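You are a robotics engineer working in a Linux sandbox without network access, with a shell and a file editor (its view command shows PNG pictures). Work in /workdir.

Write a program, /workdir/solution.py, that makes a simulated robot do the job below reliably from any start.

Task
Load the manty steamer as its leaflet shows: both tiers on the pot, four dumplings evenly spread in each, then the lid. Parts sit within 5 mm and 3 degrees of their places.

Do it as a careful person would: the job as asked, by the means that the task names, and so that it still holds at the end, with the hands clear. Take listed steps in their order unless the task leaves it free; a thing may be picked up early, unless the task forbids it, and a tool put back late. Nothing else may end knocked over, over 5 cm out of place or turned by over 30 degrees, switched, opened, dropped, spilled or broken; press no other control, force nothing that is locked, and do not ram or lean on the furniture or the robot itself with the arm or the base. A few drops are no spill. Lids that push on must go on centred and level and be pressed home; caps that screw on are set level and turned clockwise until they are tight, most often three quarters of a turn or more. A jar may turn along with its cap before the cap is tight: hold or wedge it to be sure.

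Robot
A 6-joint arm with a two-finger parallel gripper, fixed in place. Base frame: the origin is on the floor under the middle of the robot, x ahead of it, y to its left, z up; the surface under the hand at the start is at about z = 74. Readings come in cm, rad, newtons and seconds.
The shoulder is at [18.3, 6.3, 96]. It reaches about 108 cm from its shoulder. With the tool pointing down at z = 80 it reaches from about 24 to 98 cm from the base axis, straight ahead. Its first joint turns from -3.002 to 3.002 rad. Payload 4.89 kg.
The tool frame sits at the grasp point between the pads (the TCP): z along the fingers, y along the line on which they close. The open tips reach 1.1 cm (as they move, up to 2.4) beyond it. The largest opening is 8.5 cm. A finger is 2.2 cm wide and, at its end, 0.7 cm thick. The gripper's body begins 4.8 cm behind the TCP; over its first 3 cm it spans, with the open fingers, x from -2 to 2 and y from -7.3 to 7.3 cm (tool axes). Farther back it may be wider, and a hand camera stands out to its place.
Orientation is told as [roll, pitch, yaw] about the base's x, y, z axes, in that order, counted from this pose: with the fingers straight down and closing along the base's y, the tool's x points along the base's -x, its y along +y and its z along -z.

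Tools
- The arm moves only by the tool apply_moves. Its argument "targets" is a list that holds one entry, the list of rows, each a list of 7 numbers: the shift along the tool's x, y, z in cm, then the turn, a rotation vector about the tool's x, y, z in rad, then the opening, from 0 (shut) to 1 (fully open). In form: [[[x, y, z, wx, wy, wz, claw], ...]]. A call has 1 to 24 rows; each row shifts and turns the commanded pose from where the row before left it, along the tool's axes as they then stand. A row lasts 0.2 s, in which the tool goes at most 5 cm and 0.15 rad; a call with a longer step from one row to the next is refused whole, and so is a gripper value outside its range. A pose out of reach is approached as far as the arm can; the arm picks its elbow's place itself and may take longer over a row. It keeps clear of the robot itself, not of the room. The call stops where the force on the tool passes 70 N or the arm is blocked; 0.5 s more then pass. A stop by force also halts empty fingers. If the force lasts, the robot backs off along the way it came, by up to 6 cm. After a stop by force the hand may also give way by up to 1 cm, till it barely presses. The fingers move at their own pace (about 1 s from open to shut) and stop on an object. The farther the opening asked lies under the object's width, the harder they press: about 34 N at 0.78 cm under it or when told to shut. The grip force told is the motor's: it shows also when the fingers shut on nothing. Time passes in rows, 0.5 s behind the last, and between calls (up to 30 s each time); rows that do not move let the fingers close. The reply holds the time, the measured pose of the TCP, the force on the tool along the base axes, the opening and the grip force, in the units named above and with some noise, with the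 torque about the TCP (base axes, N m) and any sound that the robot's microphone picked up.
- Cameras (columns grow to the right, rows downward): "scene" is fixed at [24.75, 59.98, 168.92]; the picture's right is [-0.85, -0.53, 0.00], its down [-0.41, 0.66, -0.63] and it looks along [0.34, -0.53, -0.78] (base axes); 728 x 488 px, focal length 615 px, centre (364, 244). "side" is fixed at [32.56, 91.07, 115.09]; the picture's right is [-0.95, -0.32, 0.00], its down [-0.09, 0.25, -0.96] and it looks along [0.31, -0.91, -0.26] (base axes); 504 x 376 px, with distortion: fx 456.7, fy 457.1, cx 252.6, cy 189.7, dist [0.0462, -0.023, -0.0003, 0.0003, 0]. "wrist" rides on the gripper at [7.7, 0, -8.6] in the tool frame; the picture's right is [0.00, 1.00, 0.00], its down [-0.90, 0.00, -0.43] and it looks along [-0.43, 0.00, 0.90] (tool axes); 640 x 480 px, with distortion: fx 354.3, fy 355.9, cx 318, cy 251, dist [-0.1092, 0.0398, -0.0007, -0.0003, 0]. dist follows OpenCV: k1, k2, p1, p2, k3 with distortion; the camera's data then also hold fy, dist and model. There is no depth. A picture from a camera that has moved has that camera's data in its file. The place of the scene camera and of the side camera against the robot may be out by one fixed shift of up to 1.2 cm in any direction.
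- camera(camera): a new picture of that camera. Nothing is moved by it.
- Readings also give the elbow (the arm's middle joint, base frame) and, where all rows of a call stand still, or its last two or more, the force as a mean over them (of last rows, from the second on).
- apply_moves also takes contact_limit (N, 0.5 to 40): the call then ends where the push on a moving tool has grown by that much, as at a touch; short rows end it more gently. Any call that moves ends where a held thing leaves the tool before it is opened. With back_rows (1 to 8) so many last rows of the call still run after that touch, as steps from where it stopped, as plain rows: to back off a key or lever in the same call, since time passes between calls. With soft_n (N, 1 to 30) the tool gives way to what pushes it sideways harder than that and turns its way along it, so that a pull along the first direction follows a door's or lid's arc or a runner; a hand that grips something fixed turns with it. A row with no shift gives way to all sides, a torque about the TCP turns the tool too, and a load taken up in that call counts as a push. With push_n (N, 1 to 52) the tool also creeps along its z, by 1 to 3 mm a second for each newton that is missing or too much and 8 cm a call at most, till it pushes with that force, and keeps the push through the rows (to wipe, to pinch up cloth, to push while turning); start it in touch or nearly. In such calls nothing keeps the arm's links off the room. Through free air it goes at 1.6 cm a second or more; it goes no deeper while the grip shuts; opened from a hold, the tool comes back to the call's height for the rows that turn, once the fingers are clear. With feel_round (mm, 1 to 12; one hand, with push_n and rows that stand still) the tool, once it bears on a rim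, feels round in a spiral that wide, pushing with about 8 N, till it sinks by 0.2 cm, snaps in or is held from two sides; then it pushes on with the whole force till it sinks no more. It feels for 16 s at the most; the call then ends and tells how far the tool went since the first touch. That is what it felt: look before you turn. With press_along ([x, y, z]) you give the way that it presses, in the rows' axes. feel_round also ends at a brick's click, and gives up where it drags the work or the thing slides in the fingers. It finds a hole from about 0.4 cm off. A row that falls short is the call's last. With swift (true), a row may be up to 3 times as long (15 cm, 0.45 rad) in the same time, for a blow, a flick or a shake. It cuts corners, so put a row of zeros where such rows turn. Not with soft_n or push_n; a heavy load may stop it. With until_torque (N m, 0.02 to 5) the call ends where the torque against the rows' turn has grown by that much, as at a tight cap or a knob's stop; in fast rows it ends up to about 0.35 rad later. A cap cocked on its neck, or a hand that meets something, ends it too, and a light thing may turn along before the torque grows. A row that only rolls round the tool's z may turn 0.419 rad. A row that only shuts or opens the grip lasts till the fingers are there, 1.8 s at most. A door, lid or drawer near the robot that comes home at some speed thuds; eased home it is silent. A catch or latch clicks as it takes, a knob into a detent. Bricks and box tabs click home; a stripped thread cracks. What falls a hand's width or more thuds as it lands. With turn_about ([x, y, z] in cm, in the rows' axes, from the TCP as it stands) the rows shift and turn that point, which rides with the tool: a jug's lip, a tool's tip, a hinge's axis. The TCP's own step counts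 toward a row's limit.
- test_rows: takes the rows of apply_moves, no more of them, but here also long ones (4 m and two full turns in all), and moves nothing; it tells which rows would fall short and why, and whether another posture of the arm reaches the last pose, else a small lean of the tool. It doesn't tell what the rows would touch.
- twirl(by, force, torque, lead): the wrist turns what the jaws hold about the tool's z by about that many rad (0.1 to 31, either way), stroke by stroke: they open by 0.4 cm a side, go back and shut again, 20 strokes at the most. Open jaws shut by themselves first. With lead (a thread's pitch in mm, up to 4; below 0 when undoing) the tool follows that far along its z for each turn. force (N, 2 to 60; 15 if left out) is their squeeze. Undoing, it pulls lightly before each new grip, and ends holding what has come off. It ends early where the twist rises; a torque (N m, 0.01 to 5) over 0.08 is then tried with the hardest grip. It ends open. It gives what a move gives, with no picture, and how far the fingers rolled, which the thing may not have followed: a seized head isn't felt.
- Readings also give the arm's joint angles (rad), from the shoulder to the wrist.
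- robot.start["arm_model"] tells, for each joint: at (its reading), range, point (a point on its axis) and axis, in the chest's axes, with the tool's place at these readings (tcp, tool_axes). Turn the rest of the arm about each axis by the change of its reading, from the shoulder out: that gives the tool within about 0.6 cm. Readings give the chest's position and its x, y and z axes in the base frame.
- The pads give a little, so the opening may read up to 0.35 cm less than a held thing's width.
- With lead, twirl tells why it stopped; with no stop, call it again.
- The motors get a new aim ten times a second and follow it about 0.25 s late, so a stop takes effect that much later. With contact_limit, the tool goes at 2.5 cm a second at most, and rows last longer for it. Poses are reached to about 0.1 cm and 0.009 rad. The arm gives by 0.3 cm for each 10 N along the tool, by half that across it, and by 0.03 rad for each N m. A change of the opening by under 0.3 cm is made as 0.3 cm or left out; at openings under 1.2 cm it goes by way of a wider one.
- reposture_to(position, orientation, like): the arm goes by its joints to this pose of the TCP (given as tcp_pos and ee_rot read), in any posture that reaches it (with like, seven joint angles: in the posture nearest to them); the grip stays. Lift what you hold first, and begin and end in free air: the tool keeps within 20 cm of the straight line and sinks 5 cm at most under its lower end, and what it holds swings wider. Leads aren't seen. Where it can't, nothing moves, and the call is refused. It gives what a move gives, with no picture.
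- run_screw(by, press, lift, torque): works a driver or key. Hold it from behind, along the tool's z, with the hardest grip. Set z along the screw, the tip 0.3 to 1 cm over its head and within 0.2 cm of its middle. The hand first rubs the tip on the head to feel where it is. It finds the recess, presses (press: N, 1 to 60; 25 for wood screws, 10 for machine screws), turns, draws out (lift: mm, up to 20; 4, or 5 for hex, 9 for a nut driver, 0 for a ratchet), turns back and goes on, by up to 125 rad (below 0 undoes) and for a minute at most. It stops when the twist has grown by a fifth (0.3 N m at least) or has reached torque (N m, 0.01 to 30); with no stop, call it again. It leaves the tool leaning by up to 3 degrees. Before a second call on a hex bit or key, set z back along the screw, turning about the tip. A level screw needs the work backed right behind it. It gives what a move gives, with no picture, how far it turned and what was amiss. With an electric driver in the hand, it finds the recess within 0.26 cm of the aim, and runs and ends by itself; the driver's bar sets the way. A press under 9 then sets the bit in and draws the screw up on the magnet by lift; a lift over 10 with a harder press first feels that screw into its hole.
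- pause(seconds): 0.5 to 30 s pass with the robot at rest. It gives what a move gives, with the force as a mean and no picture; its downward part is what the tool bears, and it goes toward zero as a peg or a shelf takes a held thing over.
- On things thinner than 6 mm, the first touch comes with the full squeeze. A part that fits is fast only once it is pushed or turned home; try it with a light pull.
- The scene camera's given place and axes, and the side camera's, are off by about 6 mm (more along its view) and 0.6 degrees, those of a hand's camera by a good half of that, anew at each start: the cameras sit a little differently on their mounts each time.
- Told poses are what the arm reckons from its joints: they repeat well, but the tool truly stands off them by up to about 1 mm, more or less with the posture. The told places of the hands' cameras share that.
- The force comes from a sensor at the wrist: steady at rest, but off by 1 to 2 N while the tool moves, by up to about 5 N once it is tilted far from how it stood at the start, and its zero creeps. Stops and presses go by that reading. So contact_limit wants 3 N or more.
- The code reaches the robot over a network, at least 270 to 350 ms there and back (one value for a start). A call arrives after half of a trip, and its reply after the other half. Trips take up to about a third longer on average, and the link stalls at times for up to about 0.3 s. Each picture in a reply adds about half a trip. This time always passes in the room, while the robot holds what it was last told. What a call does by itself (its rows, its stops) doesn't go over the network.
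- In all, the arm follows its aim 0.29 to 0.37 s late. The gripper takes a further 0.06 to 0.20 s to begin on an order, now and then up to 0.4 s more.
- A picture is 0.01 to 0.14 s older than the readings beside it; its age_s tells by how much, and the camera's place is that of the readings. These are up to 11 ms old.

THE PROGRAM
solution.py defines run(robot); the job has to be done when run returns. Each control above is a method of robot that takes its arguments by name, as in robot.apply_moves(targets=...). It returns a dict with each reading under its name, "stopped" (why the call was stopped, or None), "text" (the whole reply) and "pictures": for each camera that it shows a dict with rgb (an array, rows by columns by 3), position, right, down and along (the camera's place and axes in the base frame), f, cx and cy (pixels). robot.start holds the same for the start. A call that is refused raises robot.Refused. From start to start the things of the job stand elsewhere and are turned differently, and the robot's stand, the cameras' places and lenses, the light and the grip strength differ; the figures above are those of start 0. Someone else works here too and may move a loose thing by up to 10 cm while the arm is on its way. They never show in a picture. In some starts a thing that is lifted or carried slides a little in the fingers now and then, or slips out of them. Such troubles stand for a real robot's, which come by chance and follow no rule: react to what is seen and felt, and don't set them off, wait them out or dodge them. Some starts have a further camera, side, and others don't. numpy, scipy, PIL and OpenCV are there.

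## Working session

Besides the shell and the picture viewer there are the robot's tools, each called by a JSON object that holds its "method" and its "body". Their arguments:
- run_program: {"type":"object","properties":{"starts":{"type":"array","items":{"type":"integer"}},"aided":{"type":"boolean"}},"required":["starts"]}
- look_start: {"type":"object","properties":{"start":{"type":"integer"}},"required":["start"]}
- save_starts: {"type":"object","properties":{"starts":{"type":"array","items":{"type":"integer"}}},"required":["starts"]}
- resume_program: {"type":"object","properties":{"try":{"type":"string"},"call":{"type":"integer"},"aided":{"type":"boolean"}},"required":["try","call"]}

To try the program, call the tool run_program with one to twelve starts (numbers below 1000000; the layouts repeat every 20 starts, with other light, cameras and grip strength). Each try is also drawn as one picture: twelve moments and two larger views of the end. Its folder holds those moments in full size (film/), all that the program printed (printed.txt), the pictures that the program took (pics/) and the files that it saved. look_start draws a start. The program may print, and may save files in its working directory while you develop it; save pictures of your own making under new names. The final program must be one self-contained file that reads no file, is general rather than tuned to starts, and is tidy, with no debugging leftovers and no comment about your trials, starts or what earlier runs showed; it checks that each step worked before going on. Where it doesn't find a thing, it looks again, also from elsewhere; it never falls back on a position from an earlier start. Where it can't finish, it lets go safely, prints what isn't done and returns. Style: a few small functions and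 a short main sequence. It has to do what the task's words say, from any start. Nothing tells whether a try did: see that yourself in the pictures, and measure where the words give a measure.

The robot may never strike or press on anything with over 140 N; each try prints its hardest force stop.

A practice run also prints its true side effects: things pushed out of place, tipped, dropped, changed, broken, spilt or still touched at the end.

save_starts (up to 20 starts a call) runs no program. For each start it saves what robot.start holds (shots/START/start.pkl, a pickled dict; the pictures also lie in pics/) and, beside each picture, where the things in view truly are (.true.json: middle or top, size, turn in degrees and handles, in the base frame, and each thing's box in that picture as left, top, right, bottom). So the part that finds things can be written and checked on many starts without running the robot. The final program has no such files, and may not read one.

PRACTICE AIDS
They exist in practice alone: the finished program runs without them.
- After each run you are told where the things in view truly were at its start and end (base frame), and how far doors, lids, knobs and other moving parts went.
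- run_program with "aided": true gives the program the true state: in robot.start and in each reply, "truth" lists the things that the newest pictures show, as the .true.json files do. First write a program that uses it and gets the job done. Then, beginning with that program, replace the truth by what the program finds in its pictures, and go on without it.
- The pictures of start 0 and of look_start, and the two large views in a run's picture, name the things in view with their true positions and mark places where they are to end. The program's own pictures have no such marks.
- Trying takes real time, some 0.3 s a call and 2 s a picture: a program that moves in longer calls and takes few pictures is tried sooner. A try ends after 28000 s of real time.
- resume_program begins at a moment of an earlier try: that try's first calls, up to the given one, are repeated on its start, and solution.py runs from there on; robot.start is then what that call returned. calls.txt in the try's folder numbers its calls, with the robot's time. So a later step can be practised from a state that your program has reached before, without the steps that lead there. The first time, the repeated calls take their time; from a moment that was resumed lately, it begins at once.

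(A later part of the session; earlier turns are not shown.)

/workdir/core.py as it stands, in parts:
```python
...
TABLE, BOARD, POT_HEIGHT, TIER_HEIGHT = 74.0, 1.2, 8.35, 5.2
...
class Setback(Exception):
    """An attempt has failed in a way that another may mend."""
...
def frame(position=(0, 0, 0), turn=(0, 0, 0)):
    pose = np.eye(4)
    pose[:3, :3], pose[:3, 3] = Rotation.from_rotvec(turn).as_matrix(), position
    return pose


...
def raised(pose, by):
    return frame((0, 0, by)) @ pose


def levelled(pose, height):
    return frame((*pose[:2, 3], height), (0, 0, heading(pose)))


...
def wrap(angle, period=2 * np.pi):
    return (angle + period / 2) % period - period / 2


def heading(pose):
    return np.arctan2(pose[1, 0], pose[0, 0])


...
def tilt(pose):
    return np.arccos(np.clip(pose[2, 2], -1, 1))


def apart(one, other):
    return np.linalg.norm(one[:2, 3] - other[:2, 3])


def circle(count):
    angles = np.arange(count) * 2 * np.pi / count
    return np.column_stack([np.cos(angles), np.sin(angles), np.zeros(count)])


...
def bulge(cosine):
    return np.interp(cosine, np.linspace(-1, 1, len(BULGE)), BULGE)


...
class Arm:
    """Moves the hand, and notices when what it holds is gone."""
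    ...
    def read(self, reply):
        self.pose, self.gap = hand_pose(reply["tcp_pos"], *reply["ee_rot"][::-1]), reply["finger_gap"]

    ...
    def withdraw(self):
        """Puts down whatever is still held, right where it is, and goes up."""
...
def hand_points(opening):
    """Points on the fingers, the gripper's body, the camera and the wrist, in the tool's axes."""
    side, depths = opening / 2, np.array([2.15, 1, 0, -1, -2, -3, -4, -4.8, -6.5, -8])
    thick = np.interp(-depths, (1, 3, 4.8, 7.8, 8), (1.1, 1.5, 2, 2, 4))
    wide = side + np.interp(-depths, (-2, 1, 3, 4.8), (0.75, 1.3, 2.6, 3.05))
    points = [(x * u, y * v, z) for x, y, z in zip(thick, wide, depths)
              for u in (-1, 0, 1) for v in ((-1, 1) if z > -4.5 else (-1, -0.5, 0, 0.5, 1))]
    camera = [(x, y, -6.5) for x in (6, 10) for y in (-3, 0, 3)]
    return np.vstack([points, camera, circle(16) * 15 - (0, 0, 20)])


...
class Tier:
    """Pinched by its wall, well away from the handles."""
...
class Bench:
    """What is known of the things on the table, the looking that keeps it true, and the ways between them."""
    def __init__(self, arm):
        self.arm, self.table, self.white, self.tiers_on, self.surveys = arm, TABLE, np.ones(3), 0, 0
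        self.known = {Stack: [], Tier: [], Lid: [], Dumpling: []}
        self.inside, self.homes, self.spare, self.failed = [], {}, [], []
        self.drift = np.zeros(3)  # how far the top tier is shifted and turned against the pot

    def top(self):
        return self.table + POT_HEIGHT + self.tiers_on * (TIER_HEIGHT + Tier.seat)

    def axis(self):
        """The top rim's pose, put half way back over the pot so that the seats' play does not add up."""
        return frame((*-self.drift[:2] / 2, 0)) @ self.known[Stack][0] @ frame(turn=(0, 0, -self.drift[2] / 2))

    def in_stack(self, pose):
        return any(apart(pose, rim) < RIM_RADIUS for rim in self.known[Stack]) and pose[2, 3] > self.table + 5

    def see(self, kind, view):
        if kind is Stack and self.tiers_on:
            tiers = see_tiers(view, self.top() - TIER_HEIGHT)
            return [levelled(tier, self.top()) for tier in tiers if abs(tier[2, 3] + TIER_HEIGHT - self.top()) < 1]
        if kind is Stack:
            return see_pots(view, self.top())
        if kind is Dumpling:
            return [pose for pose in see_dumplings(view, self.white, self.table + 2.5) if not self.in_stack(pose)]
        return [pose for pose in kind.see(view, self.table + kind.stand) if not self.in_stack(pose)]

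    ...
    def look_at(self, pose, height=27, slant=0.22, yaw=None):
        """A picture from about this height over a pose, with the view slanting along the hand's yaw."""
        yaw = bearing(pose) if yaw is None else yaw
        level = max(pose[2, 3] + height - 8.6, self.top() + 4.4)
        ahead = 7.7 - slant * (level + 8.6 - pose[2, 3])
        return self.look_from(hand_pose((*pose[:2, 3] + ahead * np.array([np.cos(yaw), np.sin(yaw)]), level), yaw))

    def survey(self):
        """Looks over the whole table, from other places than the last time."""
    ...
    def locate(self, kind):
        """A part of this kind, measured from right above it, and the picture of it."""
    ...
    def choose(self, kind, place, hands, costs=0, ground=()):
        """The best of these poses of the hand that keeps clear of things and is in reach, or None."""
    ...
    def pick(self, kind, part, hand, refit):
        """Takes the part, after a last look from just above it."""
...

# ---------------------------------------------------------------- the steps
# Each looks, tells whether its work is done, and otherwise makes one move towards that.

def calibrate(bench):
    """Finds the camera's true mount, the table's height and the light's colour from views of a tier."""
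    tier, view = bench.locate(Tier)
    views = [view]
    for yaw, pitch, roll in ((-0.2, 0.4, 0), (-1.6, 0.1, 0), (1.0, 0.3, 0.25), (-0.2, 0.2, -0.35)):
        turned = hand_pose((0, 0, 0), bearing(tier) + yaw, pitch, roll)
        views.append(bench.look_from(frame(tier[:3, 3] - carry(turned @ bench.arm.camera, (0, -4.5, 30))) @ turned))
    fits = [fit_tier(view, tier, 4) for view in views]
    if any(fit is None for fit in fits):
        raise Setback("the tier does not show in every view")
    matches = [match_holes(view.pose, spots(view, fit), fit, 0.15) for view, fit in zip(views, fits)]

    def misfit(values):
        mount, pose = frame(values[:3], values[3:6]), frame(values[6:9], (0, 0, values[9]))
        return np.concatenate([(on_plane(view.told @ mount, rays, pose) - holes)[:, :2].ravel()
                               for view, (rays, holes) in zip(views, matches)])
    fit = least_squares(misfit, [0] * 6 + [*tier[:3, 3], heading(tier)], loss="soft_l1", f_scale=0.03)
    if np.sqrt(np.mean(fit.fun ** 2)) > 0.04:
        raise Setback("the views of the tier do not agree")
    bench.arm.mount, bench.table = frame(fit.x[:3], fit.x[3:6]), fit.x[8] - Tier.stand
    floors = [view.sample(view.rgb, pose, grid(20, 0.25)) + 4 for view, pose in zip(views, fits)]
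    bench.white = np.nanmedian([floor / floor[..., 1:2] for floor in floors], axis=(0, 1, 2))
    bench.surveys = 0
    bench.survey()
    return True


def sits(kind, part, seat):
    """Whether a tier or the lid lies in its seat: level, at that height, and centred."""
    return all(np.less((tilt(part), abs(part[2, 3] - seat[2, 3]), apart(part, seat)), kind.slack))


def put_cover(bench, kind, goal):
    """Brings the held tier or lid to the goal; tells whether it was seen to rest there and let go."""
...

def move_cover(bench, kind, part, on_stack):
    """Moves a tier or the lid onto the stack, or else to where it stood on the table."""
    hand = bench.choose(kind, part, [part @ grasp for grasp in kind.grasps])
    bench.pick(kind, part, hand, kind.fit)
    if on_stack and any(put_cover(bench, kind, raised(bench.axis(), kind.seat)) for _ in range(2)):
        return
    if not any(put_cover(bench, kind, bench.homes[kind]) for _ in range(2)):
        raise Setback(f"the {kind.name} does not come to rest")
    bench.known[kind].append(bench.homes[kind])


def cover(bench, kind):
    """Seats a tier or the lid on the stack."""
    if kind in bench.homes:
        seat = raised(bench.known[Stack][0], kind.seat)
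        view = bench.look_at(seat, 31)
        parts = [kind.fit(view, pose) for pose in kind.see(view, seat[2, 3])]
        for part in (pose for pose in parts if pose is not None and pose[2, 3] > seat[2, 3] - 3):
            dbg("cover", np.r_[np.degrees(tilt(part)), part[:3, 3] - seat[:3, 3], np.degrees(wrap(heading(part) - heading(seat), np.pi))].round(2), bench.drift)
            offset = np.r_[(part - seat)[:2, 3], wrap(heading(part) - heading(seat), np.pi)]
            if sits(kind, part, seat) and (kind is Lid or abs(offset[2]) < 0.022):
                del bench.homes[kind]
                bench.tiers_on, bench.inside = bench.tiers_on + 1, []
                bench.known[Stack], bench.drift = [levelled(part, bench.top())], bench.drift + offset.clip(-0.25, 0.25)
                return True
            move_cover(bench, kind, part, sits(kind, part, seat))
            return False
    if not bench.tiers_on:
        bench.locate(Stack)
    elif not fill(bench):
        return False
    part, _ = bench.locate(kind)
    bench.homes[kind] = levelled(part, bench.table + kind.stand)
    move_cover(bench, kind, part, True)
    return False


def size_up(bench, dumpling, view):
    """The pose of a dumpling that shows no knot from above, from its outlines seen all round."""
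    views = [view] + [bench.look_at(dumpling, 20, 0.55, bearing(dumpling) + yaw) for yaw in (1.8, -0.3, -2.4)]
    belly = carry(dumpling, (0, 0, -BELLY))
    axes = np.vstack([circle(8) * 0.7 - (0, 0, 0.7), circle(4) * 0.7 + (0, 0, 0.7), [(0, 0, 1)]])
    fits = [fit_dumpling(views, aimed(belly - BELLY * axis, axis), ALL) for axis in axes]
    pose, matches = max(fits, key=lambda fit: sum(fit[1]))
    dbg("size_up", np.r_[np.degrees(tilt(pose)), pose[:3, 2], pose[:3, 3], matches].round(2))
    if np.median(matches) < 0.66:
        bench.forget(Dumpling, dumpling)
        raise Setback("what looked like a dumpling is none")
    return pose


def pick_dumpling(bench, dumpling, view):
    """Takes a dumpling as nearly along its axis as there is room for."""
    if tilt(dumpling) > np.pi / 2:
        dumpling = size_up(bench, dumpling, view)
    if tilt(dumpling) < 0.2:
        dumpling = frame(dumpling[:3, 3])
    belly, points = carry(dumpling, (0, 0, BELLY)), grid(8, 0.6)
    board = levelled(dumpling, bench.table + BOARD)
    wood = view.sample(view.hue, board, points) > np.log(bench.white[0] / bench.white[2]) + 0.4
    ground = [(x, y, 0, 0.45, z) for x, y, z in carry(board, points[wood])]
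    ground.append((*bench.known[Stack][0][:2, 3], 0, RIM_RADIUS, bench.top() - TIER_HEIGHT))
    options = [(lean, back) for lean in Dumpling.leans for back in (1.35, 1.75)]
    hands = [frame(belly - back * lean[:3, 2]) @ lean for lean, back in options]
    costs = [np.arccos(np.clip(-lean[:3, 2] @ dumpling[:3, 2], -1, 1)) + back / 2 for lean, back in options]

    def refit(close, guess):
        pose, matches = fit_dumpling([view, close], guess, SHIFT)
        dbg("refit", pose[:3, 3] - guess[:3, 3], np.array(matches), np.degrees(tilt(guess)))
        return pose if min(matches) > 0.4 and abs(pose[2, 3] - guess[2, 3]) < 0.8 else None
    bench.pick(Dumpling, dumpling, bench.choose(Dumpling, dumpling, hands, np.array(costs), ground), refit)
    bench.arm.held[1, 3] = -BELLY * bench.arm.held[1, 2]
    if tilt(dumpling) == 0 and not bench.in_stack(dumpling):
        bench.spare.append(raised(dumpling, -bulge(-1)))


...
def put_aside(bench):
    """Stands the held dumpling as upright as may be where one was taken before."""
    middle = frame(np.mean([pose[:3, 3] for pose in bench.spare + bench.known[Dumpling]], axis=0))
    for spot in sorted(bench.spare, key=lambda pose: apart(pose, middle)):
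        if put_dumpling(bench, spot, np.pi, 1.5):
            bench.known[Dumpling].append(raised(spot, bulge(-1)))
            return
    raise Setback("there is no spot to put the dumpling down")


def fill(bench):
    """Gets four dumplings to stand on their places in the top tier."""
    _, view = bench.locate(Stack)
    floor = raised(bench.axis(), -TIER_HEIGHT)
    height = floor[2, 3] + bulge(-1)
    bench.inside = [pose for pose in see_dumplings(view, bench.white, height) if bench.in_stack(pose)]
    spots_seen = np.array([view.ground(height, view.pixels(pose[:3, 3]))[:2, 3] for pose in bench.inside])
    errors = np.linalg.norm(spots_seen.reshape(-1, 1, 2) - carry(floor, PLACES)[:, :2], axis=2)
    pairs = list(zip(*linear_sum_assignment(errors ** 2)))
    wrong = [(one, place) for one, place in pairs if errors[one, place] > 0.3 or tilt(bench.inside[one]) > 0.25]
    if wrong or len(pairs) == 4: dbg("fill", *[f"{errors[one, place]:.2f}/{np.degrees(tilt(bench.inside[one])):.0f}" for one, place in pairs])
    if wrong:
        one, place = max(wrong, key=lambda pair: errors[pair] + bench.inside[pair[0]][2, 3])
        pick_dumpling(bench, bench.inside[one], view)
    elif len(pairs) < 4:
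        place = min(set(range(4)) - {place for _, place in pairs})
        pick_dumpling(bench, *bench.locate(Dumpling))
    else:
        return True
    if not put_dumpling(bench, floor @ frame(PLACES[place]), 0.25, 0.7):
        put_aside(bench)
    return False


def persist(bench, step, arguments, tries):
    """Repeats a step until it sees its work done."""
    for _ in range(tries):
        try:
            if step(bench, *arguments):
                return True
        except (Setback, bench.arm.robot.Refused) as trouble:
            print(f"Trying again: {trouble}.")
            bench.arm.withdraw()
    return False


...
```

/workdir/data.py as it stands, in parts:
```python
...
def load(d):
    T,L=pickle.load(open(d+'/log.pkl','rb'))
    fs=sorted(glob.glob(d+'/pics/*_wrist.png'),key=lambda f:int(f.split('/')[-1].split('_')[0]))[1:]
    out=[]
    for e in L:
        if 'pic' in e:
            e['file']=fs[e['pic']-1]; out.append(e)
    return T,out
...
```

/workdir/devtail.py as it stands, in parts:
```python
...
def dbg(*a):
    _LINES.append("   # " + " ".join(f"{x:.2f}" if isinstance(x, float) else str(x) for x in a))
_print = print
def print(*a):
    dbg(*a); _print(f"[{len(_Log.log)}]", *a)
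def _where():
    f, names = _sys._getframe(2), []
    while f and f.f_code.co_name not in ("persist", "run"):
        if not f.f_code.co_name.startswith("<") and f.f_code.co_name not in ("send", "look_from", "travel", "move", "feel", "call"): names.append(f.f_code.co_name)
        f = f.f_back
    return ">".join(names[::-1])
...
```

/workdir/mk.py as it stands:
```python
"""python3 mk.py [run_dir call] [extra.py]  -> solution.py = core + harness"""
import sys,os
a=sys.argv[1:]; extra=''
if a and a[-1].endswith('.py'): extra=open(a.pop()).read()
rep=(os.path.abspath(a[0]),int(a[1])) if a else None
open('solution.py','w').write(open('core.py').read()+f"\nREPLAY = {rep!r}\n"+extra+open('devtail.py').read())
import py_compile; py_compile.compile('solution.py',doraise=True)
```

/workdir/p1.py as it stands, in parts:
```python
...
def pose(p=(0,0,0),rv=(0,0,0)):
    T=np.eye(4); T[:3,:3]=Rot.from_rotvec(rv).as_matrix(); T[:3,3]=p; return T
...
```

```bash
cd /workdir && grep -vE "reaches|look$" runs/016_start39/log.txt | grep -A34 "size_up \[136" | cut -c1-170; echo; grep -vE "reaches|look$" runs/016_start37/log.txt | grep -A18 "size_up \[1" | cut -c1-170
```

```text
   # size_up [136.15   0.46   0.52  -0.72  58.22 -36.96  75.67   0.88   0.84   0.82   0.21]
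306 fill>pick_dumpling>pick n=17 t=621.5 p=[52.04, -35.08, 80.54] r=[  0.   55.  160.2] gap=6.05 F=[-0.8, -1.8, 1.4] M=[0.21, 0.09, 0.34]
   # refit [0.02 0.04 0.03] [0.89 0.87] 136.15
308 fill>pick_dumpling>pick>take n=4 t=625.6 p=[57.12, -36.96, 76.98] r=[ -0.1  55.  160.1] gap=6.05 F=[-0.6, -1.6, 1.4] M=[0.2, 0.09, 0.28]
309 fill>pick_dumpling>pick>take>grip n=1 t=628.0 p=[57.12, -36.96, 76.99] r=[ -0.1  55.  160.1] gap=4.03 F=[-0.7, -1.5, 1.5] M=[0.19, 0.1, 0.28]
311 fill>put_aside>put_dumpling>bring n=24 t=634.4 p=[54.22, -47.44, 86.93] r=[   0.1    3.7 -133.3] gap=4.03 F=[-0.4, 0.7, -1.6] M=[-0.09, -0.03, 0.03]
312 fill>put_aside>put_dumpling>bring n=18 t=639.0 p=[49.24, -55.72, 83.75] r=[  0.  -44.9 -70.3] gap=4.03 F=[1.9, -1.3, 0.8] M=[0.33, 0.22, 0.0]
313 fill>put_aside>put_dumpling>lower n=2 t=641.5 p=[49.38, -55.69, 80.09] r=[  0.4 -45.2 -70.1] gap=4.03 F=[1.6, -2.0, 0.8] M=[0.39, 0.18, 0.01]
314 fill>put_aside>put_dumpling>lower n=18 t=644.7 p=[49.37, -55.69, 78.39] r=[  0.  -44.8 -69.8] gap=4.03 F=[2.3, -1.6, 1.3] M=[0.33, 0.26, -0.05] STOP: row 12: the forc
315 fill>put_aside>put_dumpling>leave>grip n=1 t=646.3 p=[49.38, -55.69, 78.39] r=[  0.  -44.8 -69.8] gap=6.05 F=[2.4, -1.7, 1.1] M=[0.34, 0.26, -0.04]
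316 fill>put_aside>put_dumpling>leave n=3 t=647.9 p=[48.24, -52.37, 81.94] r=[  0.  -44.8 -69.8] gap=6.05 F=[2.1, -2.4, 0.5] M=[0.35, 0.21, -0.03]
317 fill>locate>look_at n=18 t=652.5 p=[68.49, -26.79, 109.85] r=[  0.   -0.4 -21.5] gap=6.05 F=[0.0, -0.4, -0.8] M=[0.05, 0.01, 0.0]
321 fill>locate>look_at n=12 t=657.5 p=[52.72, -60.93, 95.95] r=[  0.    0.3 -48.9] gap=6.05 F=[0.1, 0.6, -0.7] M=[-0.09, 0.06, 0.0]
326 fill>pick_dumpling>size_up>look_at n=16 t=663.2 p=[45.5, -64.61, 95.97] r=[ 0.1  0.1 53.4] gap=6.05 F=[0.1, -0.2, -1.2] M=[0.06, 0.03, 0.01]
329 fill>pick_dumpling>size_up>look_at n=18 t=668.7 p=[46.84, -51.47, 95.96] r=[  0.1  -0.3 -66.4] gap=6.05 F=[0.2, -0.3, -0.4] M=[0.03, 0.04, 0.02]
333 fill>pick_dumpling>size_up>look_at n=19 t=674.6 p=[57.65, -59.44, 95.8] r=[ -0.3  -0.1 172.9] gap=6.05 F=[0.6, 0.4, 0.3] M=[-0.08, 0.1, 0.01]
   # size_up [144.51  -0.45  -0.37  -0.81  49.7  -58.54  76.75   0.84   0.8    0.65   0.86]
338 fill>pick_dumpling>pick n=19 t=682.2 p=[45.12, -62.57, 81.7] r=[   0.4   55.1 -139.8] gap=6.05 F=[-2.6, -0.1, 0.2] M=[-0.08, -0.16, -0.14]
   # refit [-0.02  0.05  0.15] [0.85 0.77] 144.51
340 fill>pick_dumpling>pick>take n=4 t=686.3 p=[49.28, -58.94, 78.22] r=[  -0.5   54.9 -140.5] gap=6.05 F=[-2.8, -0.2, 0.1] M=[-0.04, -0.16, -0.13]
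341 fill>pick_dumpling>pick>take>grip n=1 t=688.7 p=[49.24, -58.96, 78.27] r=[  -0.5   54.9 -140.5] gap=4.57 F=[-3.1, -0.5, 0.1] M=[0.01, -0.19, -0.11]
343 fill>put_aside>put_dumpling>bring n=24 t=694.9 p=[49.17, -56.01, 84.67] r=[  0.3 -36.7 -76. ] gap=4.57 F=[1.4, -1.3, 0.4] M=[0.3, 0.14, 0.0]
344 fill>put_aside>put_dumpling>bring n=5 t=696.9 p=[48.97, -55.83, 83.62] r=[  0.3 -44.9 -70.1] gap=4.57 F=[1.8, -1.7, 0.9] M=[0.4, 0.23, 0.0]
345 fill>put_aside>put_dumpling>lower n=2 t=699.4 p=[49.01, -55.82, 79.91] r=[ -0.3 -45.1 -69.7] gap=4.57 F=[1.2, -1.2, 0.5] M=[0.29, 0.14, 0.04]
346 fill>put_aside>put_dumpling>lower n=18 t=702.8 p=[48.99, -55.85, 77.92] r=[  0.3 -44.8 -70.1] gap=4.57 F=[2.1, -1.0, 1.8] M=[0.29, 0.23, -0.07] STOP: row 13: the forc
347 fill>put_aside>put_dumpling>leave>grip n=1 t=704.4 p=[48.99, -55.85, 77.92] r=[  0.3 -44.8 -70.1] gap=6.01 F=[1.8, -1.3, 0.7] M=[0.28, 0.18, -0.03]
348 fill>put_aside>put_dumpling>leave n=3 t=706.0 p=[47.87, -52.49, 81.45] r=[  0.3 -44.8 -70.1] gap=6.01 F=[1.5, -1.3, 0.4] M=[0.26, 0.11, 0.0]
349 fill>locate>look_at n=18 t=710.6 p=[68.36, -26.75, 109.88] r=[ -0.2   0.  -21.4] gap=6.01 F=[0.6, -0.8, -0.7] M=[0.13, 0.08, 0.01]
353 fill>locate>look_at n=12 t=715.5 p=[52.82, -60.91, 95.84] r=[  0.2  -0.1 -49. ] gap=6.01 F=[0.4, 0.4, 0.2] M=[-0.05, 0.07, 0.03]
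357 fill>pick_dumpling>pick n=8 t=720.1 p=[48.8, -55.39, 84.41] r=[  0.1   0.2 -70. ] gap=6.01 F=[0.1, -0.3, 0.1] M=[0.02, 0.01, 0.01]
   # refit [ 0.01 -0.   -0.39] [0.91 0.72] 0.00
359 fill>pick_dumpling>pick>take n=4 t=724.4 p=[48.74, -55.5, 77.53] r=[ -0.4  -0.1 -70. ] gap=6.01 F=[0.0, -0.5, 0.0] M=[0.06, 0.01, 0.02]
360 fill>pick_dumpling>pick>take>grip n=1 t=726.8 p=[48.74, -55.49, 77.49] r=[ -0.4  -0.1 -70. ] gap=4.57 F=[-0.3, -0.7, -0.3] M=[0.11, 0.01, 0.03]
362 fill>put_dumpling>bring n=18 t=731.8 p=[62.96, -23.38, 94.44] r=[  0.5   0.  -40.3] gap=4.57 F=[0.0, 1.7, -0.4] M=[-0.24, 0.0, 0.02]
363 fill>put_dumpling>lower n=3 t=734.6 p=[62.9, -23.36, 89.72] r=[  0.    0.1 -39.8] gap=4.57 F=[0.3, 0.5, -0.9] M=[-0.07, 0.06, 0.02]

   # size_up [138.59   0.46   0.47  -0.75  52.61 -37.12  75.54   0.85   0.88   0.82   0.04]
207 fill>pick_dumpling>pick n=16 t=371.9 p=[46.05, -36.14, 80.41] r=[  0.1  55.  170.1] gap=6.0 F=[-2.0, -1.6, -0.2] M=[0.16, -0.12, 0.24]
   # refit [-0.01  0.   -0.04] [0.83 0.89] 138.59
209 fill>pick_dumpling>pick>take n=4 t=375.9 p=[51.38, -37.11, 76.78] r=[  0.1  55.  170.1] gap=6.0 F=[-2.6, -1.7, -0.7] M=[0.15, -0.21, 0.24]
210 fill>pick_dumpling>pick>take>grip n=1 t=378.2 p=[51.36, -37.12, 76.82] r=[  0.2  55.1 170.2] gap=4.23 F=[-2.5, -1.8, 2.6] M=[0.18, -0.25, 0.28]
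212 fill>put_aside>put_dumpling>bring n=24 t=384.3 p=[51.09, -46.39, 87.38] r=[  -0.2    0.7 -113.9] gap=4.17 F=[-0.2, -0.1, -0.1] M=[0.03, 0.01, -0.03]
213 fill>put_aside>put_dumpling>bring n=17 t=388.7 p=[48.17, -53.15, 83.71] r=[  0.  -44.9 -50.2] gap=4.17 F=[0.7, -1.2, 0.8] M=[0.24, 0.22, 0.02]
214 fill>put_aside>put_dumpling>lower n=2 t=391.0 p=[48.23, -53.08, 80.11] r=[  0.  -44.9 -50.2] gap=4.17 F=[0.6, -1.2, 1.5] M=[0.3, 0.23, 0.03]
215 fill>put_aside>put_dumpling>lower n=18 t=394.0 p=[48.19, -53.1, 78.49] r=[  0.  -44.9 -50.3] gap=4.17 F=[0.6, -1.6, 2.0] M=[0.3, 0.22, 0.07] STOP: row 11: the force o
216 fill>put_aside>put_dumpling>leave>grip n=1 t=395.6 p=[48.19, -53.1, 78.49] r=[  0.  -44.9 -49.7] gap=6.0 F=[0.3, -1.7, 1.4] M=[0.29, 0.2, 0.08]
217 fill>put_aside>put_dumpling>leave n=3 t=397.1 p=[45.89, -50.35, 82.02] r=[  0.  -44.9 -49.8] gap=6.0 F=[0.7, -1.7, 1.0] M=[0.27, 0.2, 0.03]
218 fill>locate>look_at n=15 t=401.0 p=[64.57, -30.51, 109.98] r=[  0.2   0.  -25.4] gap=6.0 F=[0.1, -0.7, 0.3] M=[0.08, 0.02, -0.01]
222 fill>locate>look_at n=11 t=405.5 p=[52.26, -58.17, 95.97] r=[  0.1   0.1 -48.1] gap=6.0 F=[0.1, -0.2, 1.0] M=[0.03, 0.03, -0.01]
227 fill>locate>look_at n=6 t=409.1 p=[44.13, -66.16, 96.02] r=[ -0.3  -0.1 -56.2] gap=6.0 F=[0.2, -0.1, 0.7] M=[0.02, 0.05, -0.02]
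231 fill>pick_dumpling>pick n=7 t=413.2 p=[41.32, -61.95, 84.19] r=[  0.1   0.  -70.1] gap=6.0 F=[0.4, -0.2, 1.3] M=[0.01, 0.09, -0.01]
   # refit [-0.    0.    0.03] [0.98 0.  ] 0.00
   # Trying again: the dumpling is no longer where it was.
233 withdraw n=6 t=415.8 p=[41.32, -61.93, 103.99] r=[  0.1   0.  -70.1] gap=6.0 F=[0.3, -0.3, 0.4] M=[0.02, 0.07, -0.03]
234 fill>locate>look_at n=12 t=419.1 p=[64.63, -30.45, 109.96] r=[ -0.1  -0.1 -25.3] gap=6.0 F=[-0.2, -0.6, 0.3] M=[0.07, -0.02, -0.02]
--
   # size_up [148.75  -0.31  -0.42  -0.85  49.22 -55.92  76.61   0.87   0.77   0.82   0.82]
382 fill>pick_dumpling>pick n=22 t=661.1 p=[46.16, -61.25, 81.64] r=[   0.1   54.7 -120. ] gap=6.0 F=[-3.4, -1.8, -1.0] M=[0.28, -0.31, -0.19]
   # refit [-0.01  0.    0.  ] [0.87 0.85] 148.75
384 fill>pick_dumpling>pick>take n=4 t=665.2 p=[48.84, -56.42, 77.89] r=[   0.1   55.2 -119.5] gap=6.0 F=[-3.5, -1.9, -1.8] M=[0.36, -0.38, -0.21]
385 fill>pick_dumpling>pick>take>grip n=1 t=667.5 p=[48.86, -56.45, 77.9] r=[  -0.4   55.1 -119.9] gap=4.44 F=[-3.6, -1.7, -2.2] M=[0.38, -0.4, -0.23]
387 fill>put_aside>put_dumpling>bring n=24 t=673.6 p=[48.25, -53.41, 83.63] r=[  0.  -36.5 -55.8] gap=4.44 F=[1.3, -0.7, 0.3] M=[0.15, 0.22, -0.05]
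388 fill>put_aside>put_dumpling>bring n=4 t=675.4 p=[48.07, -53.31, 83.53] r=[ -0.4 -44.9 -50.1] gap=4.44 F=[0.5, -1.1, 0.9] M=[0.27, 0.21, 0.06]
389 fill>put_aside>put_dumpling>lower n=2 t=677.8 p=[48.09, -53.3, 79.89] r=[  0.3 -45.  -50.1] gap=4.44 F=[0.9, -1.1, 1.2] M=[0.26, 0.26, 0.03]
390 fill>put_aside>put_dumpling>lower n=19 t=681.3 p=[48.16, -53.4, 77.97] r=[  0.3 -45.  -50.1] gap=4.44 F=[0.6, -0.9, 2.0] M=[0.23, 0.23, 0.04] STOP: row 13: the force 
391 fill>put_aside>put_dumpling>leave>grip n=1 t=682.8 p=[48.16, -53.4, 77.97] r=[  0.3 -45.1 -50.1] gap=6.0 F=[0.8, -0.9, 1.5] M=[0.22, 0.24, 0.02]
392 fill>put_aside>put_dumpling>leave n=3 t=684.3 p=[45.84, -50.7, 81.47] r=[  0.3 -45.1 -50.1] gap=6.04 F=[0.8, -1.1, 0.8] M=[0.19, 0.18, 0.01]
393 fill>locate>look_at n=15 t=688.2 p=[64.55, -30.46, 109.96] r=[  0.1  -0.1 -25.5] gap=6.0 F=[0.0, 0.2, 0.1] M=[-0.02, 0.03, -0.02]
397 fill>locate>look_at n=11 t=692.8 p=[52.26, -58.17, 95.97] r=[  0.1  -0.1 -48.2] gap=6.04 F=[0.2, 0.3, 0.3] M=[-0.04, 0.04, 0.02]
401 fill>pick_dumpling>pick n=8 t=697.2 p=[47.91, -53.19, 84.2] r=[ -0.2   0.3 -69.8] gap=6.0 F=[-0.2, 0.1, 0.4] M=[-0.01, -0.01, 0.02]
   # refit [ 0.03  0.02 -0.13] [0.94 0.89] 0.00
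403 fill>pick_dumpling>pick>take n=4 t=701.3 p=[47.94, -53.2, 77.62] r=[ -0.3  -0.1 -70.2] gap=6.0 F=[0.1, 0.4, 1.1] M=[-0.06, 0.05, -0.01]
404 fill>pick_dumpling>pick>take>grip n=1 t=703.6 p=[47.94, -53.2, 77.64] r=[ -0.3  -0.1 -70.2] gap=4.56 F=[0.1, 0.3, 1.1] M=[-0.05, 0.04, -0.01]
406 fill>put_dumpling>bring n=16 t=708.1 p=[66.08, -32.97, 94.36] r=[  0.   -0.3 -50. ] gap=4.56 F=[0.4, 0.5, 0.0] M=[-0.06, 0.08, 0.01]
407 fill>put_dumpling>lower n=3 t=710.9 p=[66.12, -32.94, 89.95] r=[ -0.1   0.1 -50. ] gap=4.56 F=[0.7, 0.4, -0.2] M=[-0.07, 0.12, 0.04]
```

```bash
cd /workdir && ls runs | tr '\n' ' '; echo; for d in runs/0*; do if [ -f $d/printed.txt ]; then n=$(grep -ciE "slip" $d/printed.txt); if [ $n -gt 0 ]; then echo $d $n; fi; fi; done; for d in runs/01[0-5]*; do echo $d; grep -E "Trying|Not done" $d/printed.txt | cut -c1-120; done
```

```text
002_start6 003_start6 004_start6 005_start0 006_start1 006_start10 006_start11 006_start12 006_start13 006_start2 006_start3 006_start4 006_start5 006_start7 006_start8 006_start9 007_start4 008_start1 009_start10 009_start11 009_start12 009_start13 009_start14 009_start2 009_start3 009_start4 009_start5 009_start7 009_start8 009_start9 011_start20 012_start21 012_start22 012_start23 012_start24 012_start25 012_start26 012_start27 012_start28 013_start23 013_start25 013_start27 013_start28 014_start23 015_start25 015_start27 015_start28 015_start29 015_start30 015_start31 015_start32 015_start33 015_start34 015_start35 016_start36 016_start37 016_start38 016_start39 
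runs/012_start21 1
runs/012_start23 2
runs/012_start24 1
runs/012_start27 2
runs/013_start23 1
runs/013_start27 1
runs/015_start25 1
runs/016_start36 5
runs/016_start37 7
runs/016_start38 4
runs/016_start39 5
runs/011_start20
runs/012_start21
Trying again: it has slipped out of the fingers.
runs/012_start22
runs/012_start23
Trying again: it has slipped out of the fingers.
Trying again: it has slipped out of the fingers.
runs/012_start24
Trying again: it has slipped out of the fingers.
Trying again: the dumpling is no longer where it was.
runs/012_start25
Trying again: the dumpling is no longer where it was.
Trying again: the hand does not get to the dumpling.
Trying again: the hand does not get to the dumpling.
Trying again: the hand does not get to the dumpling.
Trying again: the hand does not get to the dumpling.
Trying again: the hand does not get to the dumpling.
Trying again: the fingers were stopped on the way to the dumpling.
Trying again: the hand does not get to the dumpling.
Trying again: the hand does not get to the dumpling.
Trying again: the fingers were stopped on the way to the dumpling.
Trying again: the fingers were stopped on the way to the dumpling.
Trying again: the fingers were stopped on the way to the dumpling.
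Trying again: the hand does not get to the dumpling.
Trying again: the hand does not get to the dumpling.
Not done: fill the second tier, put on the lid
runs/012_start26
runs/012_start27
Trying again: it has slipped out of the fingers.
Trying again: the fingers were stopped on the way to the dumpling.
Trying again: the hand does not get to the dumpling.
Trying again: the hand does not get to the dumpling.
Trying again: the hand does not get to the dumpling.
Trying again: the hand does not get to the dumpling.
Trying again: it has slipped out of the fingers.
Trying again: the hand does not get to the lid.
Trying again: the hand does not get to the lid.
Trying again: the hand does not get to the lid.
Trying again: the hand does not get to the lid.
Trying again: the hand does not get to the lid.
Trying again: the hand does not get to the lid.
Trying again: the hand does not get to the lid.
Trying again: the hand does not get to the lid.
Trying again: the hand does not get to the lid.
Trying again: the hand does not get to the lid.
Not done: put on the lid
runs/012_start28
Trying again: the dumpling is no longer where it was.
Trying again: the dumpling is no longer where it was.
Trying again: the dumpling is no longer where it was.
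Trying again: the dumpling is no longer where it was.
Trying again: the dumpling is no longer where it was.
Trying again: the dumpling is no longer where it was.
Trying again: the dumpling is no longer where it was.
Trying again: the dumpling is no longer where it was.
Trying again: the dumpling is no longer where it was.
Trying again: the dumpling is no longer where it was.
Trying again: the dumpling is no longer where it was.
Trying again: the dumpling is no longer where it was.
Trying again: the dumpling is no longer where it was.
Trying again: the dumpling is no longer where it was.
Trying again: the dumpling is no longer where it was.
Trying again: the dumpling is no longer where it was.
Not done: fill the first tier, seat the second tier, fill the second tier, put on the lid
runs/013_start23
[53] Trying again: it has slipped out of the fingers.
runs/013_start25
[176] Trying again: the hand does not get to the dumpling.
[183] Trying again: the hand does not get to the dumpling.
[190] Trying again: the hand does not get to the dumpling.
[197] Trying again: the hand does not get to the dumpling.
[206] Trying again: the fingers were stopped on the way to the dumpling.
[213] Trying again: the hand does not get to the dumpling.
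[220] Trying again: the hand does not get to the dumpling.
[227] Trying again: the hand does not get to the dumpling.
[236] Trying again: the fingers were stopped on the way to the dumpling.
[298] Trying again: the hand does not get to the lid.
[307] Trying again: the hand does not get to the lid.
[316] Trying again: the hand does not get to the lid.
[325] Trying again: the hand does not get to the lid.
[334] Trying again: the hand does not get to the lid.
[343] Trying again: the hand does not get to the lid.
[352] Trying again: the hand does not get to the lid.
[361] Trying again: the hand does not get to the lid.
[370] Trying again: the hand does not get to the lid.
[379] Trying again: the hand does not get to the lid.
[381] Not done: put on the lid
runs/013_start27
[197] Trying again: the hand does not get to the dumpling.
[256] Trying again: the hand does not get to the dumpling.
[263] Trying again: the hand does not get to the dumpling.
[331] Trying again: it has slipped out of the fingers.
[363] Trying again: the hand does not get to the lid.
[372] Trying again: the hand does not get to the lid.
[381] Trying again: the hand does not get to the lid.
[390] Trying again: the hand does not get to the lid.
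[399] Trying again: the hand does not get to the lid.
[408] Trying again: the hand does not get to the lid.
[417] Trying again: the hand does not get to the lid.
[426] Trying again: the hand does not get to the lid.
[435] Trying again: the hand does not get to the lid.
[444] Trying again: the hand does not get to the lid.
[446] Not done: put on the lid
runs/013_start28
[88] Trying again: the dumpling is no longer where it was.
[96] Trying again: the dumpling is no longer where it was.
[104] Trying again: the dumpling is no longer where it was.
[112] Trying again: the dumpling is no longer where it was.
[120] Trying again: the dumpling is no longer where it was.
[128] Trying again: the dumpling is no longer where it was.
[136] Trying again: the dumpling is no longer where it was.
[144] Trying again: the dumpling is no longer where it was.
[152] Trying again: the dumpling is no longer where it was.
[160] Trying again: the dumpling is no longer where it was.
[168] Trying again: the dumpling is no longer where it was.
[176] Trying again: the dumpling is no longer where it was.
[184] Trying again: the dumpling is no longer where it was.
[192] Trying again: the dumpling is no longer where it was.
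[200] Trying again: the dumpling is no longer where it was.
[208] Trying again: the dumpling is no longer where it was.
[210] Not done: fill the first tier, seat the second tier, fill the second tier, put on the lid
runs/014_start23
runs/015_start25
[287] Trying again: it has slipped out of the fingers.
[347] Trying again: no dumpling is to be seen.
[413] Trying again: no dumpling is to be seen.
[485] Trying again: no dumpling is to be seen.
[557] Trying again: no dumpling is to be seen.
[642] Trying again: no dumpling is to be seen.
[714] Trying again: no dumpling is to be seen.
[798] Trying again: no dumpling is to be seen.
[858] Trying again: no dumpling is to be seen.
[934] Trying again: no dumpling is to be seen.
[936] Not done: fill the second tier, put on the lid
runs/015_start27
runs/015_start28
[120] Trying again: the dumpling is no longer where it was.
runs/015_start29
runs/015_start30
runs/015_start31
runs/015_start32
runs/015_start33
runs/015_start34
[234] Trying again: what looked like a dumpling is none.
runs/015_start35
```

```bash
cd /workdir && for d in runs/012_start21 runs/012_start23 runs/012_start24 runs/012_start27 runs/013_start23 runs/013_start27; do echo == $d; if [ -f $d/log.txt ]; then grep -B3 -iE "stopped in row|left the" $d/log.txt | cut -c1-170 | head -12; else ls $d; fi; done
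```

```text
== runs/012_start21
calls.txt
film
film.png
pics
printed.txt
solution.py
== runs/012_start23
calls.txt
film
film.png
pics
printed.txt
solution.py
== runs/012_start24
calls.txt
film
film.png
pics
printed.txt
solution.py
== runs/012_start27
calls.txt
film
film.png
pics
printed.txt
solution.py
== runs/013_start23
   # rim 0.56 [ 0.   -0.03]
36 cover>move_cover>put_cover>move n=4 t=75.2 p=[64.63, -22.98, 89.27] r=[  0.3  -0.3 -35.8] gap=0.36 F=[0.5, 0.3, -2.0] M=[-0.16, 0.16, 0.0]
37 cover>move_cover>put_cover>set_down>feel n=2 t=77.1 p=[64.52, -22.98, 87.11] r=[  0.3  -0.3 -35.7] gap=0.36 F=[-0.4, -0.3, -1.6] M=[-0.09, 0.03, 0.04]
38 cover>move_cover>put_cover>set_down>feel n=9 t=79.3 p=[64.51, -23.04, 86.44] r=[  0.5  -0.3 -35.8] gap=0.36 F=[0.0, -0.1, -0.9] M=[-0.04, 0.03, 0.01] STOP: stopped in 
--
50 fill>pick_dumpling>pick>take>feel n=4 t=100.9 p=[54.69, -32.37, 77.61] r=[ -0.1  -0.2 -50. ] gap=6.0 F=[-0.1, -0.1, 0.5] M=[0.01, -0.02, 0.02]
51 fill>pick_dumpling>pick>take>grip n=1 t=103.3 p=[54.67, -32.35, 77.61] r=[ -0.1   0.1 -50. ] gap=4.52 F=[-0.3, -0.1, 0.0] M=[0.01, -0.06, 0.02]
52 fill>put_in_tier>dumpling_hand>choose>reaches
53 fill>put_in_tier>look_at>travel>move n=16 t=106.4 p=[61.52, -27.87, 93.19] r=[ -0.1   0.  -46.6] gap=0.55 F=[-0.3, -0.7, 0.3] M=[0.07, -0.06, 0.01] STOP: stopped in ro
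--
68 fill>put_in_tier>look_at>look
69 fill>put_in_tier>travel>move n=5 t=137.2 p=[73.0, -18.94, 88.28] r=[ -0.2  -0.3 -39.9] gap=4.48 F=[-0.1, -0.4, 0.0] M=[0.06, -0.02, 0.03]
== runs/013_start27
   # rim 0.52 [-0.03 -0.01]
36 cover>move_cover>put_cover>move n=4 t=76.5 p=[74.4, -25.12, 89.1] r=[ 1.   0.1 36.1] gap=0.4 F=[0.2, 0.2, -1.9] M=[-0.15, -0.07, 0.0]
37 cover>move_cover>put_cover>set_down>feel n=2 t=78.3 p=[74.48, -25.2, 87.07] r=[ 0.7 -0.4 35.6] gap=0.4 F=[-0.2, 0.2, -1.5] M=[-0.16, -0.12, 0.02]
38 cover>move_cover>put_cover>set_down>feel n=9 t=80.6 p=[74.5, -25.23, 86.27] r=[ 1.  -0.4 35.6] gap=0.4 F=[0.2, 0.6, -0.2] M=[-0.16, -0.11, 0.01] STOP: stopped in row 7
--
55 fill>put_in_tier>look_at>look
56 fill>put_in_tier>travel>move n=5 t=114.2 p=[73.33, -15.82, 88.17] r=[ 0.   0.  30.5] gap=4.53 F=[0.4, 0.5, -0.1] M=[-0.05, 0.07, 0.02]
57 fill>put_in_tier>set_down>feel n=2 t=116.3 p=[73.4, -15.89, 85.29] r=[ 0.  0. 30.] gap=4.53 F=[-0.1, 0.6, -0.3] M=[-0.08, 0.01, 0.02]
58 fill>put_in_tier>set_down>feel n=11 t=118.8 p=[73.42, -15.89, 84.29] r=[-0.1  0.  30. ] gap=4.53 F=[0.0, 0.4, 0.5] M=[-0.05, -0.04, 0.0] STOP: stopped in row 8: the fo
--
73 fill>put_in_tier>look_at>look
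74 fill>put_in_tier>travel>move n=5 t=149.4 p=[71.43, -22.3, 88.3] r=[  0.1   0.1 -59.9] gap=4.43 F=[-0.5, 0.4, -0.4] M=[-0.05, -0.06, 0.0]
```

```bash
cd /workdir && for d in runs/012_start21 runs/012_start23 runs/012_start24 runs/012_start27; do echo == $d; head -3 $d/calls.txt | cut -c1-200;  grep -niE "left the" $d/calls.txt | cut -c1-250 | head; done; grep -B4 -A3 "slipped" runs/013_start27/log.txt | cut -c1-170; grep -A1 "^33[01] " runs/013_start27/log.txt | cut -c1-170; grep -B12 "slipped" runs/015_start25/log.txt | cut -c1-170
```

```text
== runs/012_start21
1 4.4 s apply_moves
2 4.8 s camera
3 7.9 s apply_moves
== runs/012_start23
1 4.3 s apply_moves
2 4.6 s camera
3 7.8 s apply_moves
== runs/012_start24
1 4.9 s apply_moves
2 5.3 s camera
3 8.6 s apply_moves
== runs/012_start27
1 2.4 s apply_moves
2 2.8 s camera
3 5.9 s apply_moves
328 fill>pick_dumpling>pick>take>grip n=1 t=582.1 p=[53.82, -51.95, 77.45] r=[ -0.1   0.  -60. ] gap=4.5 F=[-0.2, 0.5, 0.0] M=[-0.03, 0.0, 0.0]
329 fill>put_in_tier>dumpling_hand>choose>reaches
330 fill>put_in_tier>move n=9 t=585.2 p=[59.78, -38.82, 84.5] r=[  0.   0. -60.] gap=4.5 F=[-0.2, 0.2, -0.9] M=[-0.01, -0.02, 0.0]
331 fill>put_in_tier>look_at>travel>move n=19 t=587.1 p=[59.92, -38.53, 97.56] r=[  0.   -0.1 -59. ] gap=0.71 F=[-0.3, 0.3, -0.6] M=[-0.01, -0.03, 0.0] STOP: stopped in r
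   # Trying again: it has slipped out of the fingers.
332 withdraw>move n=3 t=588.6 p=[59.94, -38.51, 104.06] r=[  0.   -0.1 -59. ] gap=0.0 F=[0.2, 0.5, -0.6] M=[-0.06, 0.03, -0.03]
333 fill>locate>look_at>travel>move n=10 t=591.5 p=[70.95, -18.42, 109.81] r=[ -0.3   0.  -14.6] gap=0.0 F=[0.0, 0.2, -0.5] M=[-0.02, 0.0, -0.02]
334 fill>locate>look_at>look
330 fill>put_in_tier>move n=9 t=585.2 p=[59.78, -38.82, 84.5] r=[  0.   0. -60.] gap=4.5 F=[-0.2, 0.2, -0.9] M=[-0.01, -0.02, 0.0]
331 fill>put_in_tier>look_at>travel>move n=19 t=587.1 p=[59.92, -38.53, 97.56] r=[  0.   -0.1 -59. ] gap=0.71 F=[-0.3, 0.3, -0.6] M=[-0.01, -0.03, 0.0] STOP: stopped in r
   # Trying again: it has slipped out of the fingers.
277 fill>pick_dumpling>choose>reaches
278 fill>pick_dumpling>pick>travel>move n=8 t=521.6 p=[48.37, -41.4, 84.22] r=[ -0.3   0.5 -59.8] gap=6.05 F=[-0.5, -0.1, 0.2] M=[0.01, -0.05, -0.01]
279 fill>pick_dumpling>pick>look
   # refit [-0.01 -0.   -0.11] [0.93 0.89] 0.00
280 fill>pick_dumpling>pick>take>feel n=4 t=525.8 p=[48.37, -41.49, 77.56] r=[ -0.1   0.1 -59.8] gap=6.05 F=[-0.5, -0.6, -0.1] M=[0.09, -0.06, 0.0]
281 fill>pick_dumpling>pick>take>grip n=1 t=528.2 p=[48.37, -41.48, 77.59] r=[ -0.2   0.  -59.8] gap=4.43 F=[-0.5, -0.6, 0.0] M=[0.07, -0.04, -0.01]
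282 fill>put_in_tier>dumpling_hand>choose>reaches
283 fill>put_in_tier>move n=8 t=531.1 p=[54.6, -33.24, 84.46] r=[ -0.1   0.1 -59.8] gap=4.43 F=[-0.3, -0.9, -1.4] M=[0.12, -0.04, -0.01]
284 fill>put_in_tier>look_at>look_from>travel>move n=14 t=534.9 p=[72.67, -18.48, 97.77] r=[ -0.1  -0.4 -40.4] gap=4.43 F=[-0.2, -0.2, -0.6] M=[0.03, -0.03, -0.02]
285 fill>put_in_tier>look_at>look_from>look
286 fill>put_aside>dumpling_hand>choose>reaches
287 fill>put_aside>travel>move n=19 t=540.2 p=[48.58, -41.38, 86.47] r=[ -0.3   0.2 -59.7] gap=0.0 F=[0.3, -0.2, -0.2] M=[0.03, 0.04, -0.01] STOP: stopped in row 17: the 
   # Trying again: it has slipped out of the fingers.
```

```bash
cd /workdir && cp core.py core_v2.py && python3 - <<'E'
s=open('core.py').read()
def rep(a,b,n=1):
    global s
    assert s.count(a)==n,(a,s.count(a))
    s=s.replace(a,b)
rep('''def circle(count):''','''def offset(pose, seat):
    """How far a pose is shifted and turned against another; half turns do not count."""
    return np.r_[(pose - seat)[:2, 3], wrap(heading(pose) - heading(seat), np.pi)]


def shifted(pose, by):
    return frame((*by[:2], 0)) @ pose @ frame(turn=(0, 0, by[2]))


def circle(count):''')
rep('''np.array([2.15, 1, 0, -1, -2, -3, -4, -4.8, -6.5, -8])''','''np.r_[2.15, 1, 0:-4.1:-0.5, -4.8, -6.5, -8]''')
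rep('''        self.arm, self.table, self.white, self.tiers_on, self.surveys = arm, TABLE, np.ones(3), 0, 0
        self.known = {Stack: [], Tier: [], Lid: [], Dumpling: []}
        self.inside, self.homes, self.spare, self.failed = [], {}, [], []
        self.drift = np.zeros(3)  # how far the top tier is shifted and turned against the pot

    def top(self):
        return self.table + POT_HEIGHT + self.tiers_on * (TIER_HEIGHT + Tier.seat)

    def axis(self):
        """The top rim's pose, put half way back over the pot so that the seats' play does not add up."""
        return frame((*-self.drift[:2] / 2, 0)) @ self.known[Stack][0] @ frame(turn=(0, 0, -self.drift[2] / 2))
''','''        self.arm, self.table, self.white, self.surveys = arm, TABLE, np.ones(3), 0
        self.known = {Stack: [], Tier: [], Lid: [], Dumpling: []}
        self.rims = []  # of the pot and of the tiers that sit on it
        self.inside = []  # the dumplings in the top tier
        self.homes = {}  # where the tiers and the lid stood, by their level in the stack
        self.spare = []  # where the dumplings stood
        self.failed = []  # poses of the hand at which a grasp has failed
        self.brought = False  # whether a tier or the lid may lie on the stack, not yet checked

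    def tiers_on(self):
        return len(self.rims[1:])

    def top(self):
        return self.table + POT_HEIGHT + self.tiers_on() * (TIER_HEIGHT + Tier.seat)

    def axis(self):
        """The top rim's pose, put half way back over the pot so that the seats' play does not add up."""
        return shifted(self.rims[-1], offset(self.rims[0], self.rims[-1]) / 2)

    def note(self, rim):
        """Takes in a new measure of the top rim; if it has gone beyond its play, all below have gone along."""
        if self.rims and apart(rim, self.rims[-1]) > 0.6:
            self.rims = [shifted(old, offset(rim, self.rims[-1])) for old in self.rims]
        self.rims[-1:], self.known[Stack] = [rim], [rim]

    def in_line(self):
        x, y, turn = offset(self.rims[-1], self.rims[0])
        return np.hypot(x, y) < 0.38 and abs(turn) < 0.028
''')
rep('if kind is Stack and self.tiers_on:','if kind is Stack and self.tiers_on():')
rep('''    bench.surveys = 0
    bench.survey()
    return True
''','''    bench.surveys = 0
    bench.survey()
    stands = [levelled(pose, bench.table + BOARD) for pose in bench.known[Dumpling] if tilt(pose) < 0.5]
    bench.spare = sorted(stands, key=lambda spot: sum(apart(spot, other) for other in stands))
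    return True
''')
a=s.index('def move_cover('); b=s.index('def size_up(')
s=s[:a]+'''def move_cover(bench, kind, part, on_stack):
    """Moves a tier or the lid onto the stack, or else back to where it stood on the table."""
    hand = bench.choose(kind, part, [part @ grasp for grasp in kind.grasps])
    bench.pick(kind, part, hand, kind.fit)
    bench.brought, home = True, bench.homes[bench.tiers_on()]
    if on_stack and any(put_cover(bench, kind, raised(bench.axis(), kind.seat)) for _ in range(2)):
        return
    if not any(put_cover(bench, kind, home) for _ in range(2)):
        raise Setback(f"the {kind.name} does not come to rest")
    bench.known[kind].append(home)


def fetch_cover(bench, kind):
    part, _ = bench.locate(kind)
    bench.homes.setdefault(bench.tiers_on(), levelled(part, bench.table + kind.stand))
    move_cover(bench, kind, part, True)


def check_cover(bench, kind):
    """Tells whether the tier or lid last brought sits on the stack, and takes it off if it lies there amiss."""
    seat = raised(bench.rims[-1], kind.seat)
    view = bench.look_at(seat, 31)
    fits = [kind.fit(view, pose) for pose in kind.see(view, seat[2, 3])]
    part = next((pose for pose in fits if pose is not None and pose[2, 3] > seat[2, 3] - 3), None)
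    if part is not None: dbg("cover", np.r_[np.degrees(tilt(part)), part[:3, 3] - seat[:3, 3], np.degrees(offset(part, seat)[2])].round(2), offset(part, bench.rims[0]) * (1, 1, 57.3))
    if part is not None and not sits(kind, part, seat):
        move_cover(bench, kind, part, False)
        return False
    bench.brought = False
    if part is not None and kind is Tier:
        bench.rims.append(raised(seat, TIER_HEIGHT))
        bench.note(levelled(part, bench.top()))
        bench.inside = []
    return part is not None


def straighten(bench):
    """Lifts the top tier and seats it anew."""
    dbg("straighten", offset(bench.rims[-1], bench.rims[0]) * (1, 1, 57.3))
    tier = raised(bench.rims.pop(), -TIER_HEIGHT)
    bench.known[Stack], bench.brought = bench.rims[-1:], True
    move_cover(bench, Tier, tier, True)


'''+s[b:]
rep('''    if tilt(dumpling) == 0 and not bench.in_stack(dumpling):
        bench.spare.append(raised(dumpling, -bulge(-1)))
''','')
rep('''    """Stands the held dumpling as upright as may be where one was taken before."""
    middle = frame(np.mean([pose[:3, 3] for pose in bench.spare + bench.known[Dumpling]], axis=0))
    for spot in sorted(bench.spare, key=lambda pose: apart(pose, middle)):
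''','''    """Stands the held dumpling as upright as may be where one stood before."""
    for spot in bench.spare:
''')
rep('''def fill(bench):
    """Gets four dumplings to stand on their places in the top tier."""
    _, view = bench.locate(Stack)
''','''def fill(bench, view):
    """Tells whether four dumplings stand on their places in the top tier, and otherwise brings or moves one."""
''')
a=s.index('def persist(')
s=s[:a]+'''def load(bench):
    """Looks, makes the move that is due, and tells whether the steamer is loaded."""
    kind = Tier if bench.tiers_on() < 2 else Lid
    if bench.brought:
        return check_cover(bench, kind) and kind is Lid
    rim, view = bench.locate(Stack)
    bench.note(rim)
    if not bench.in_line():
        straighten(bench)
    elif not bench.tiers_on() or fill(bench, view):
        fetch_cover(bench, kind)
    return False


def persist(bench, step, tries):
    """Repeats a step until it sees its work done, or until it has failed too often on end."""
    failures = 0
    for _ in range(tries):
        try:
            if step(bench):
                return True
            failures = 0
        except (Setback, ValueError, bench.arm.robot.Refused) as trouble:
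            print(f"Setback: {trouble}.")
            bench.arm.withdraw()
            if (failures := failures + 1) > 7:
                break
    return False


def run(robot):
    bench = Bench(Arm(robot))
    done = persist(bench, calibrate, 4) and persist(bench, load, 60)
    bench.arm.withdraw()
    if not done:
        print(f"Not done: {bench.tiers_on()} of 2 tiers are on, the top one with "
              f"{len(bench.inside)} of 4 dumplings, and the lid is not.")
'''
rep('''# ---------------------------------------------------------------- the steps
# Each looks, tells whether its work is done, and otherwise makes one move towards that.
''','''# ---------------------------------------------------------------- the steps
''')
open('core.py','w').write(s)
E
sed -i 's/not in ("persist", "run")/not in ("persist", "run", "load")/' devtail.py
python3 -c "
import numpy as np; print(np.r_[2.15, 1, 0:-4.1:-0.5, -4.8, -6.5, -8])"
cat > inj_c.py <<'E'

_rng = None
P_DUMPLING, P_COVER, MOST = 0.0, 0.6, 2
_count = 0
def inject(robot, where, kw):
    """drops what is carried at a random row"""
    global _rng, _count
    if _rng is None: _rng = np.random.default_rng(int(abs(sum(robot.start["tcp_pos"])) * 100 + np.asarray(robot.start["pictures"]["wrist"]["rgb"]).sum()) + SEED)
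    rows = kw["targets"][0]
    p = P_DUMPLING if where.endswith("bring") else P_COVER if where.endswith("put_cover") and len(rows) > 6 else 0
    if rows[0][6] == 0 and _count < MOST and _rng.random() < p:
        _count += 1
        k = int(_rng.integers(2, len(rows) + 1))
        new = rows[:k] + [r[:6] + [0.7] for r in (rows[k:k + 3] + [[0.] * 7] * 3)[:3]]
        reply = robot.apply_moves(targets=[new[:24]])
        _print("   dropped in", where, "row", k, "of", len(rows), "near", reply["tcp_pos"])
        robot.apply_moves(targets=[[[0, 0, -2.5, 0, 0, 0, 0.7]] * 2])
        return robot.apply_moves(targets=[[[0.] * 7]])
    return robot.apply_moves(**kw)
SEED = 0
_in_line, _forced = Bench.in_line, []
def _line(self):
    if len(self.inside) == 3 and self.tiers_on() == 2 and not _forced:
        _forced.append(1); return False
    return _in_line(self)
Bench.in_line = _line
E
python3 mk.py inj_c.py
```

```text
[ 2.15  1.    0.   -0.5  -1.   -1.5  -2.   -2.5  -3.   -3.5  -4.   -4.8
 -6.5  -8.  ]
```

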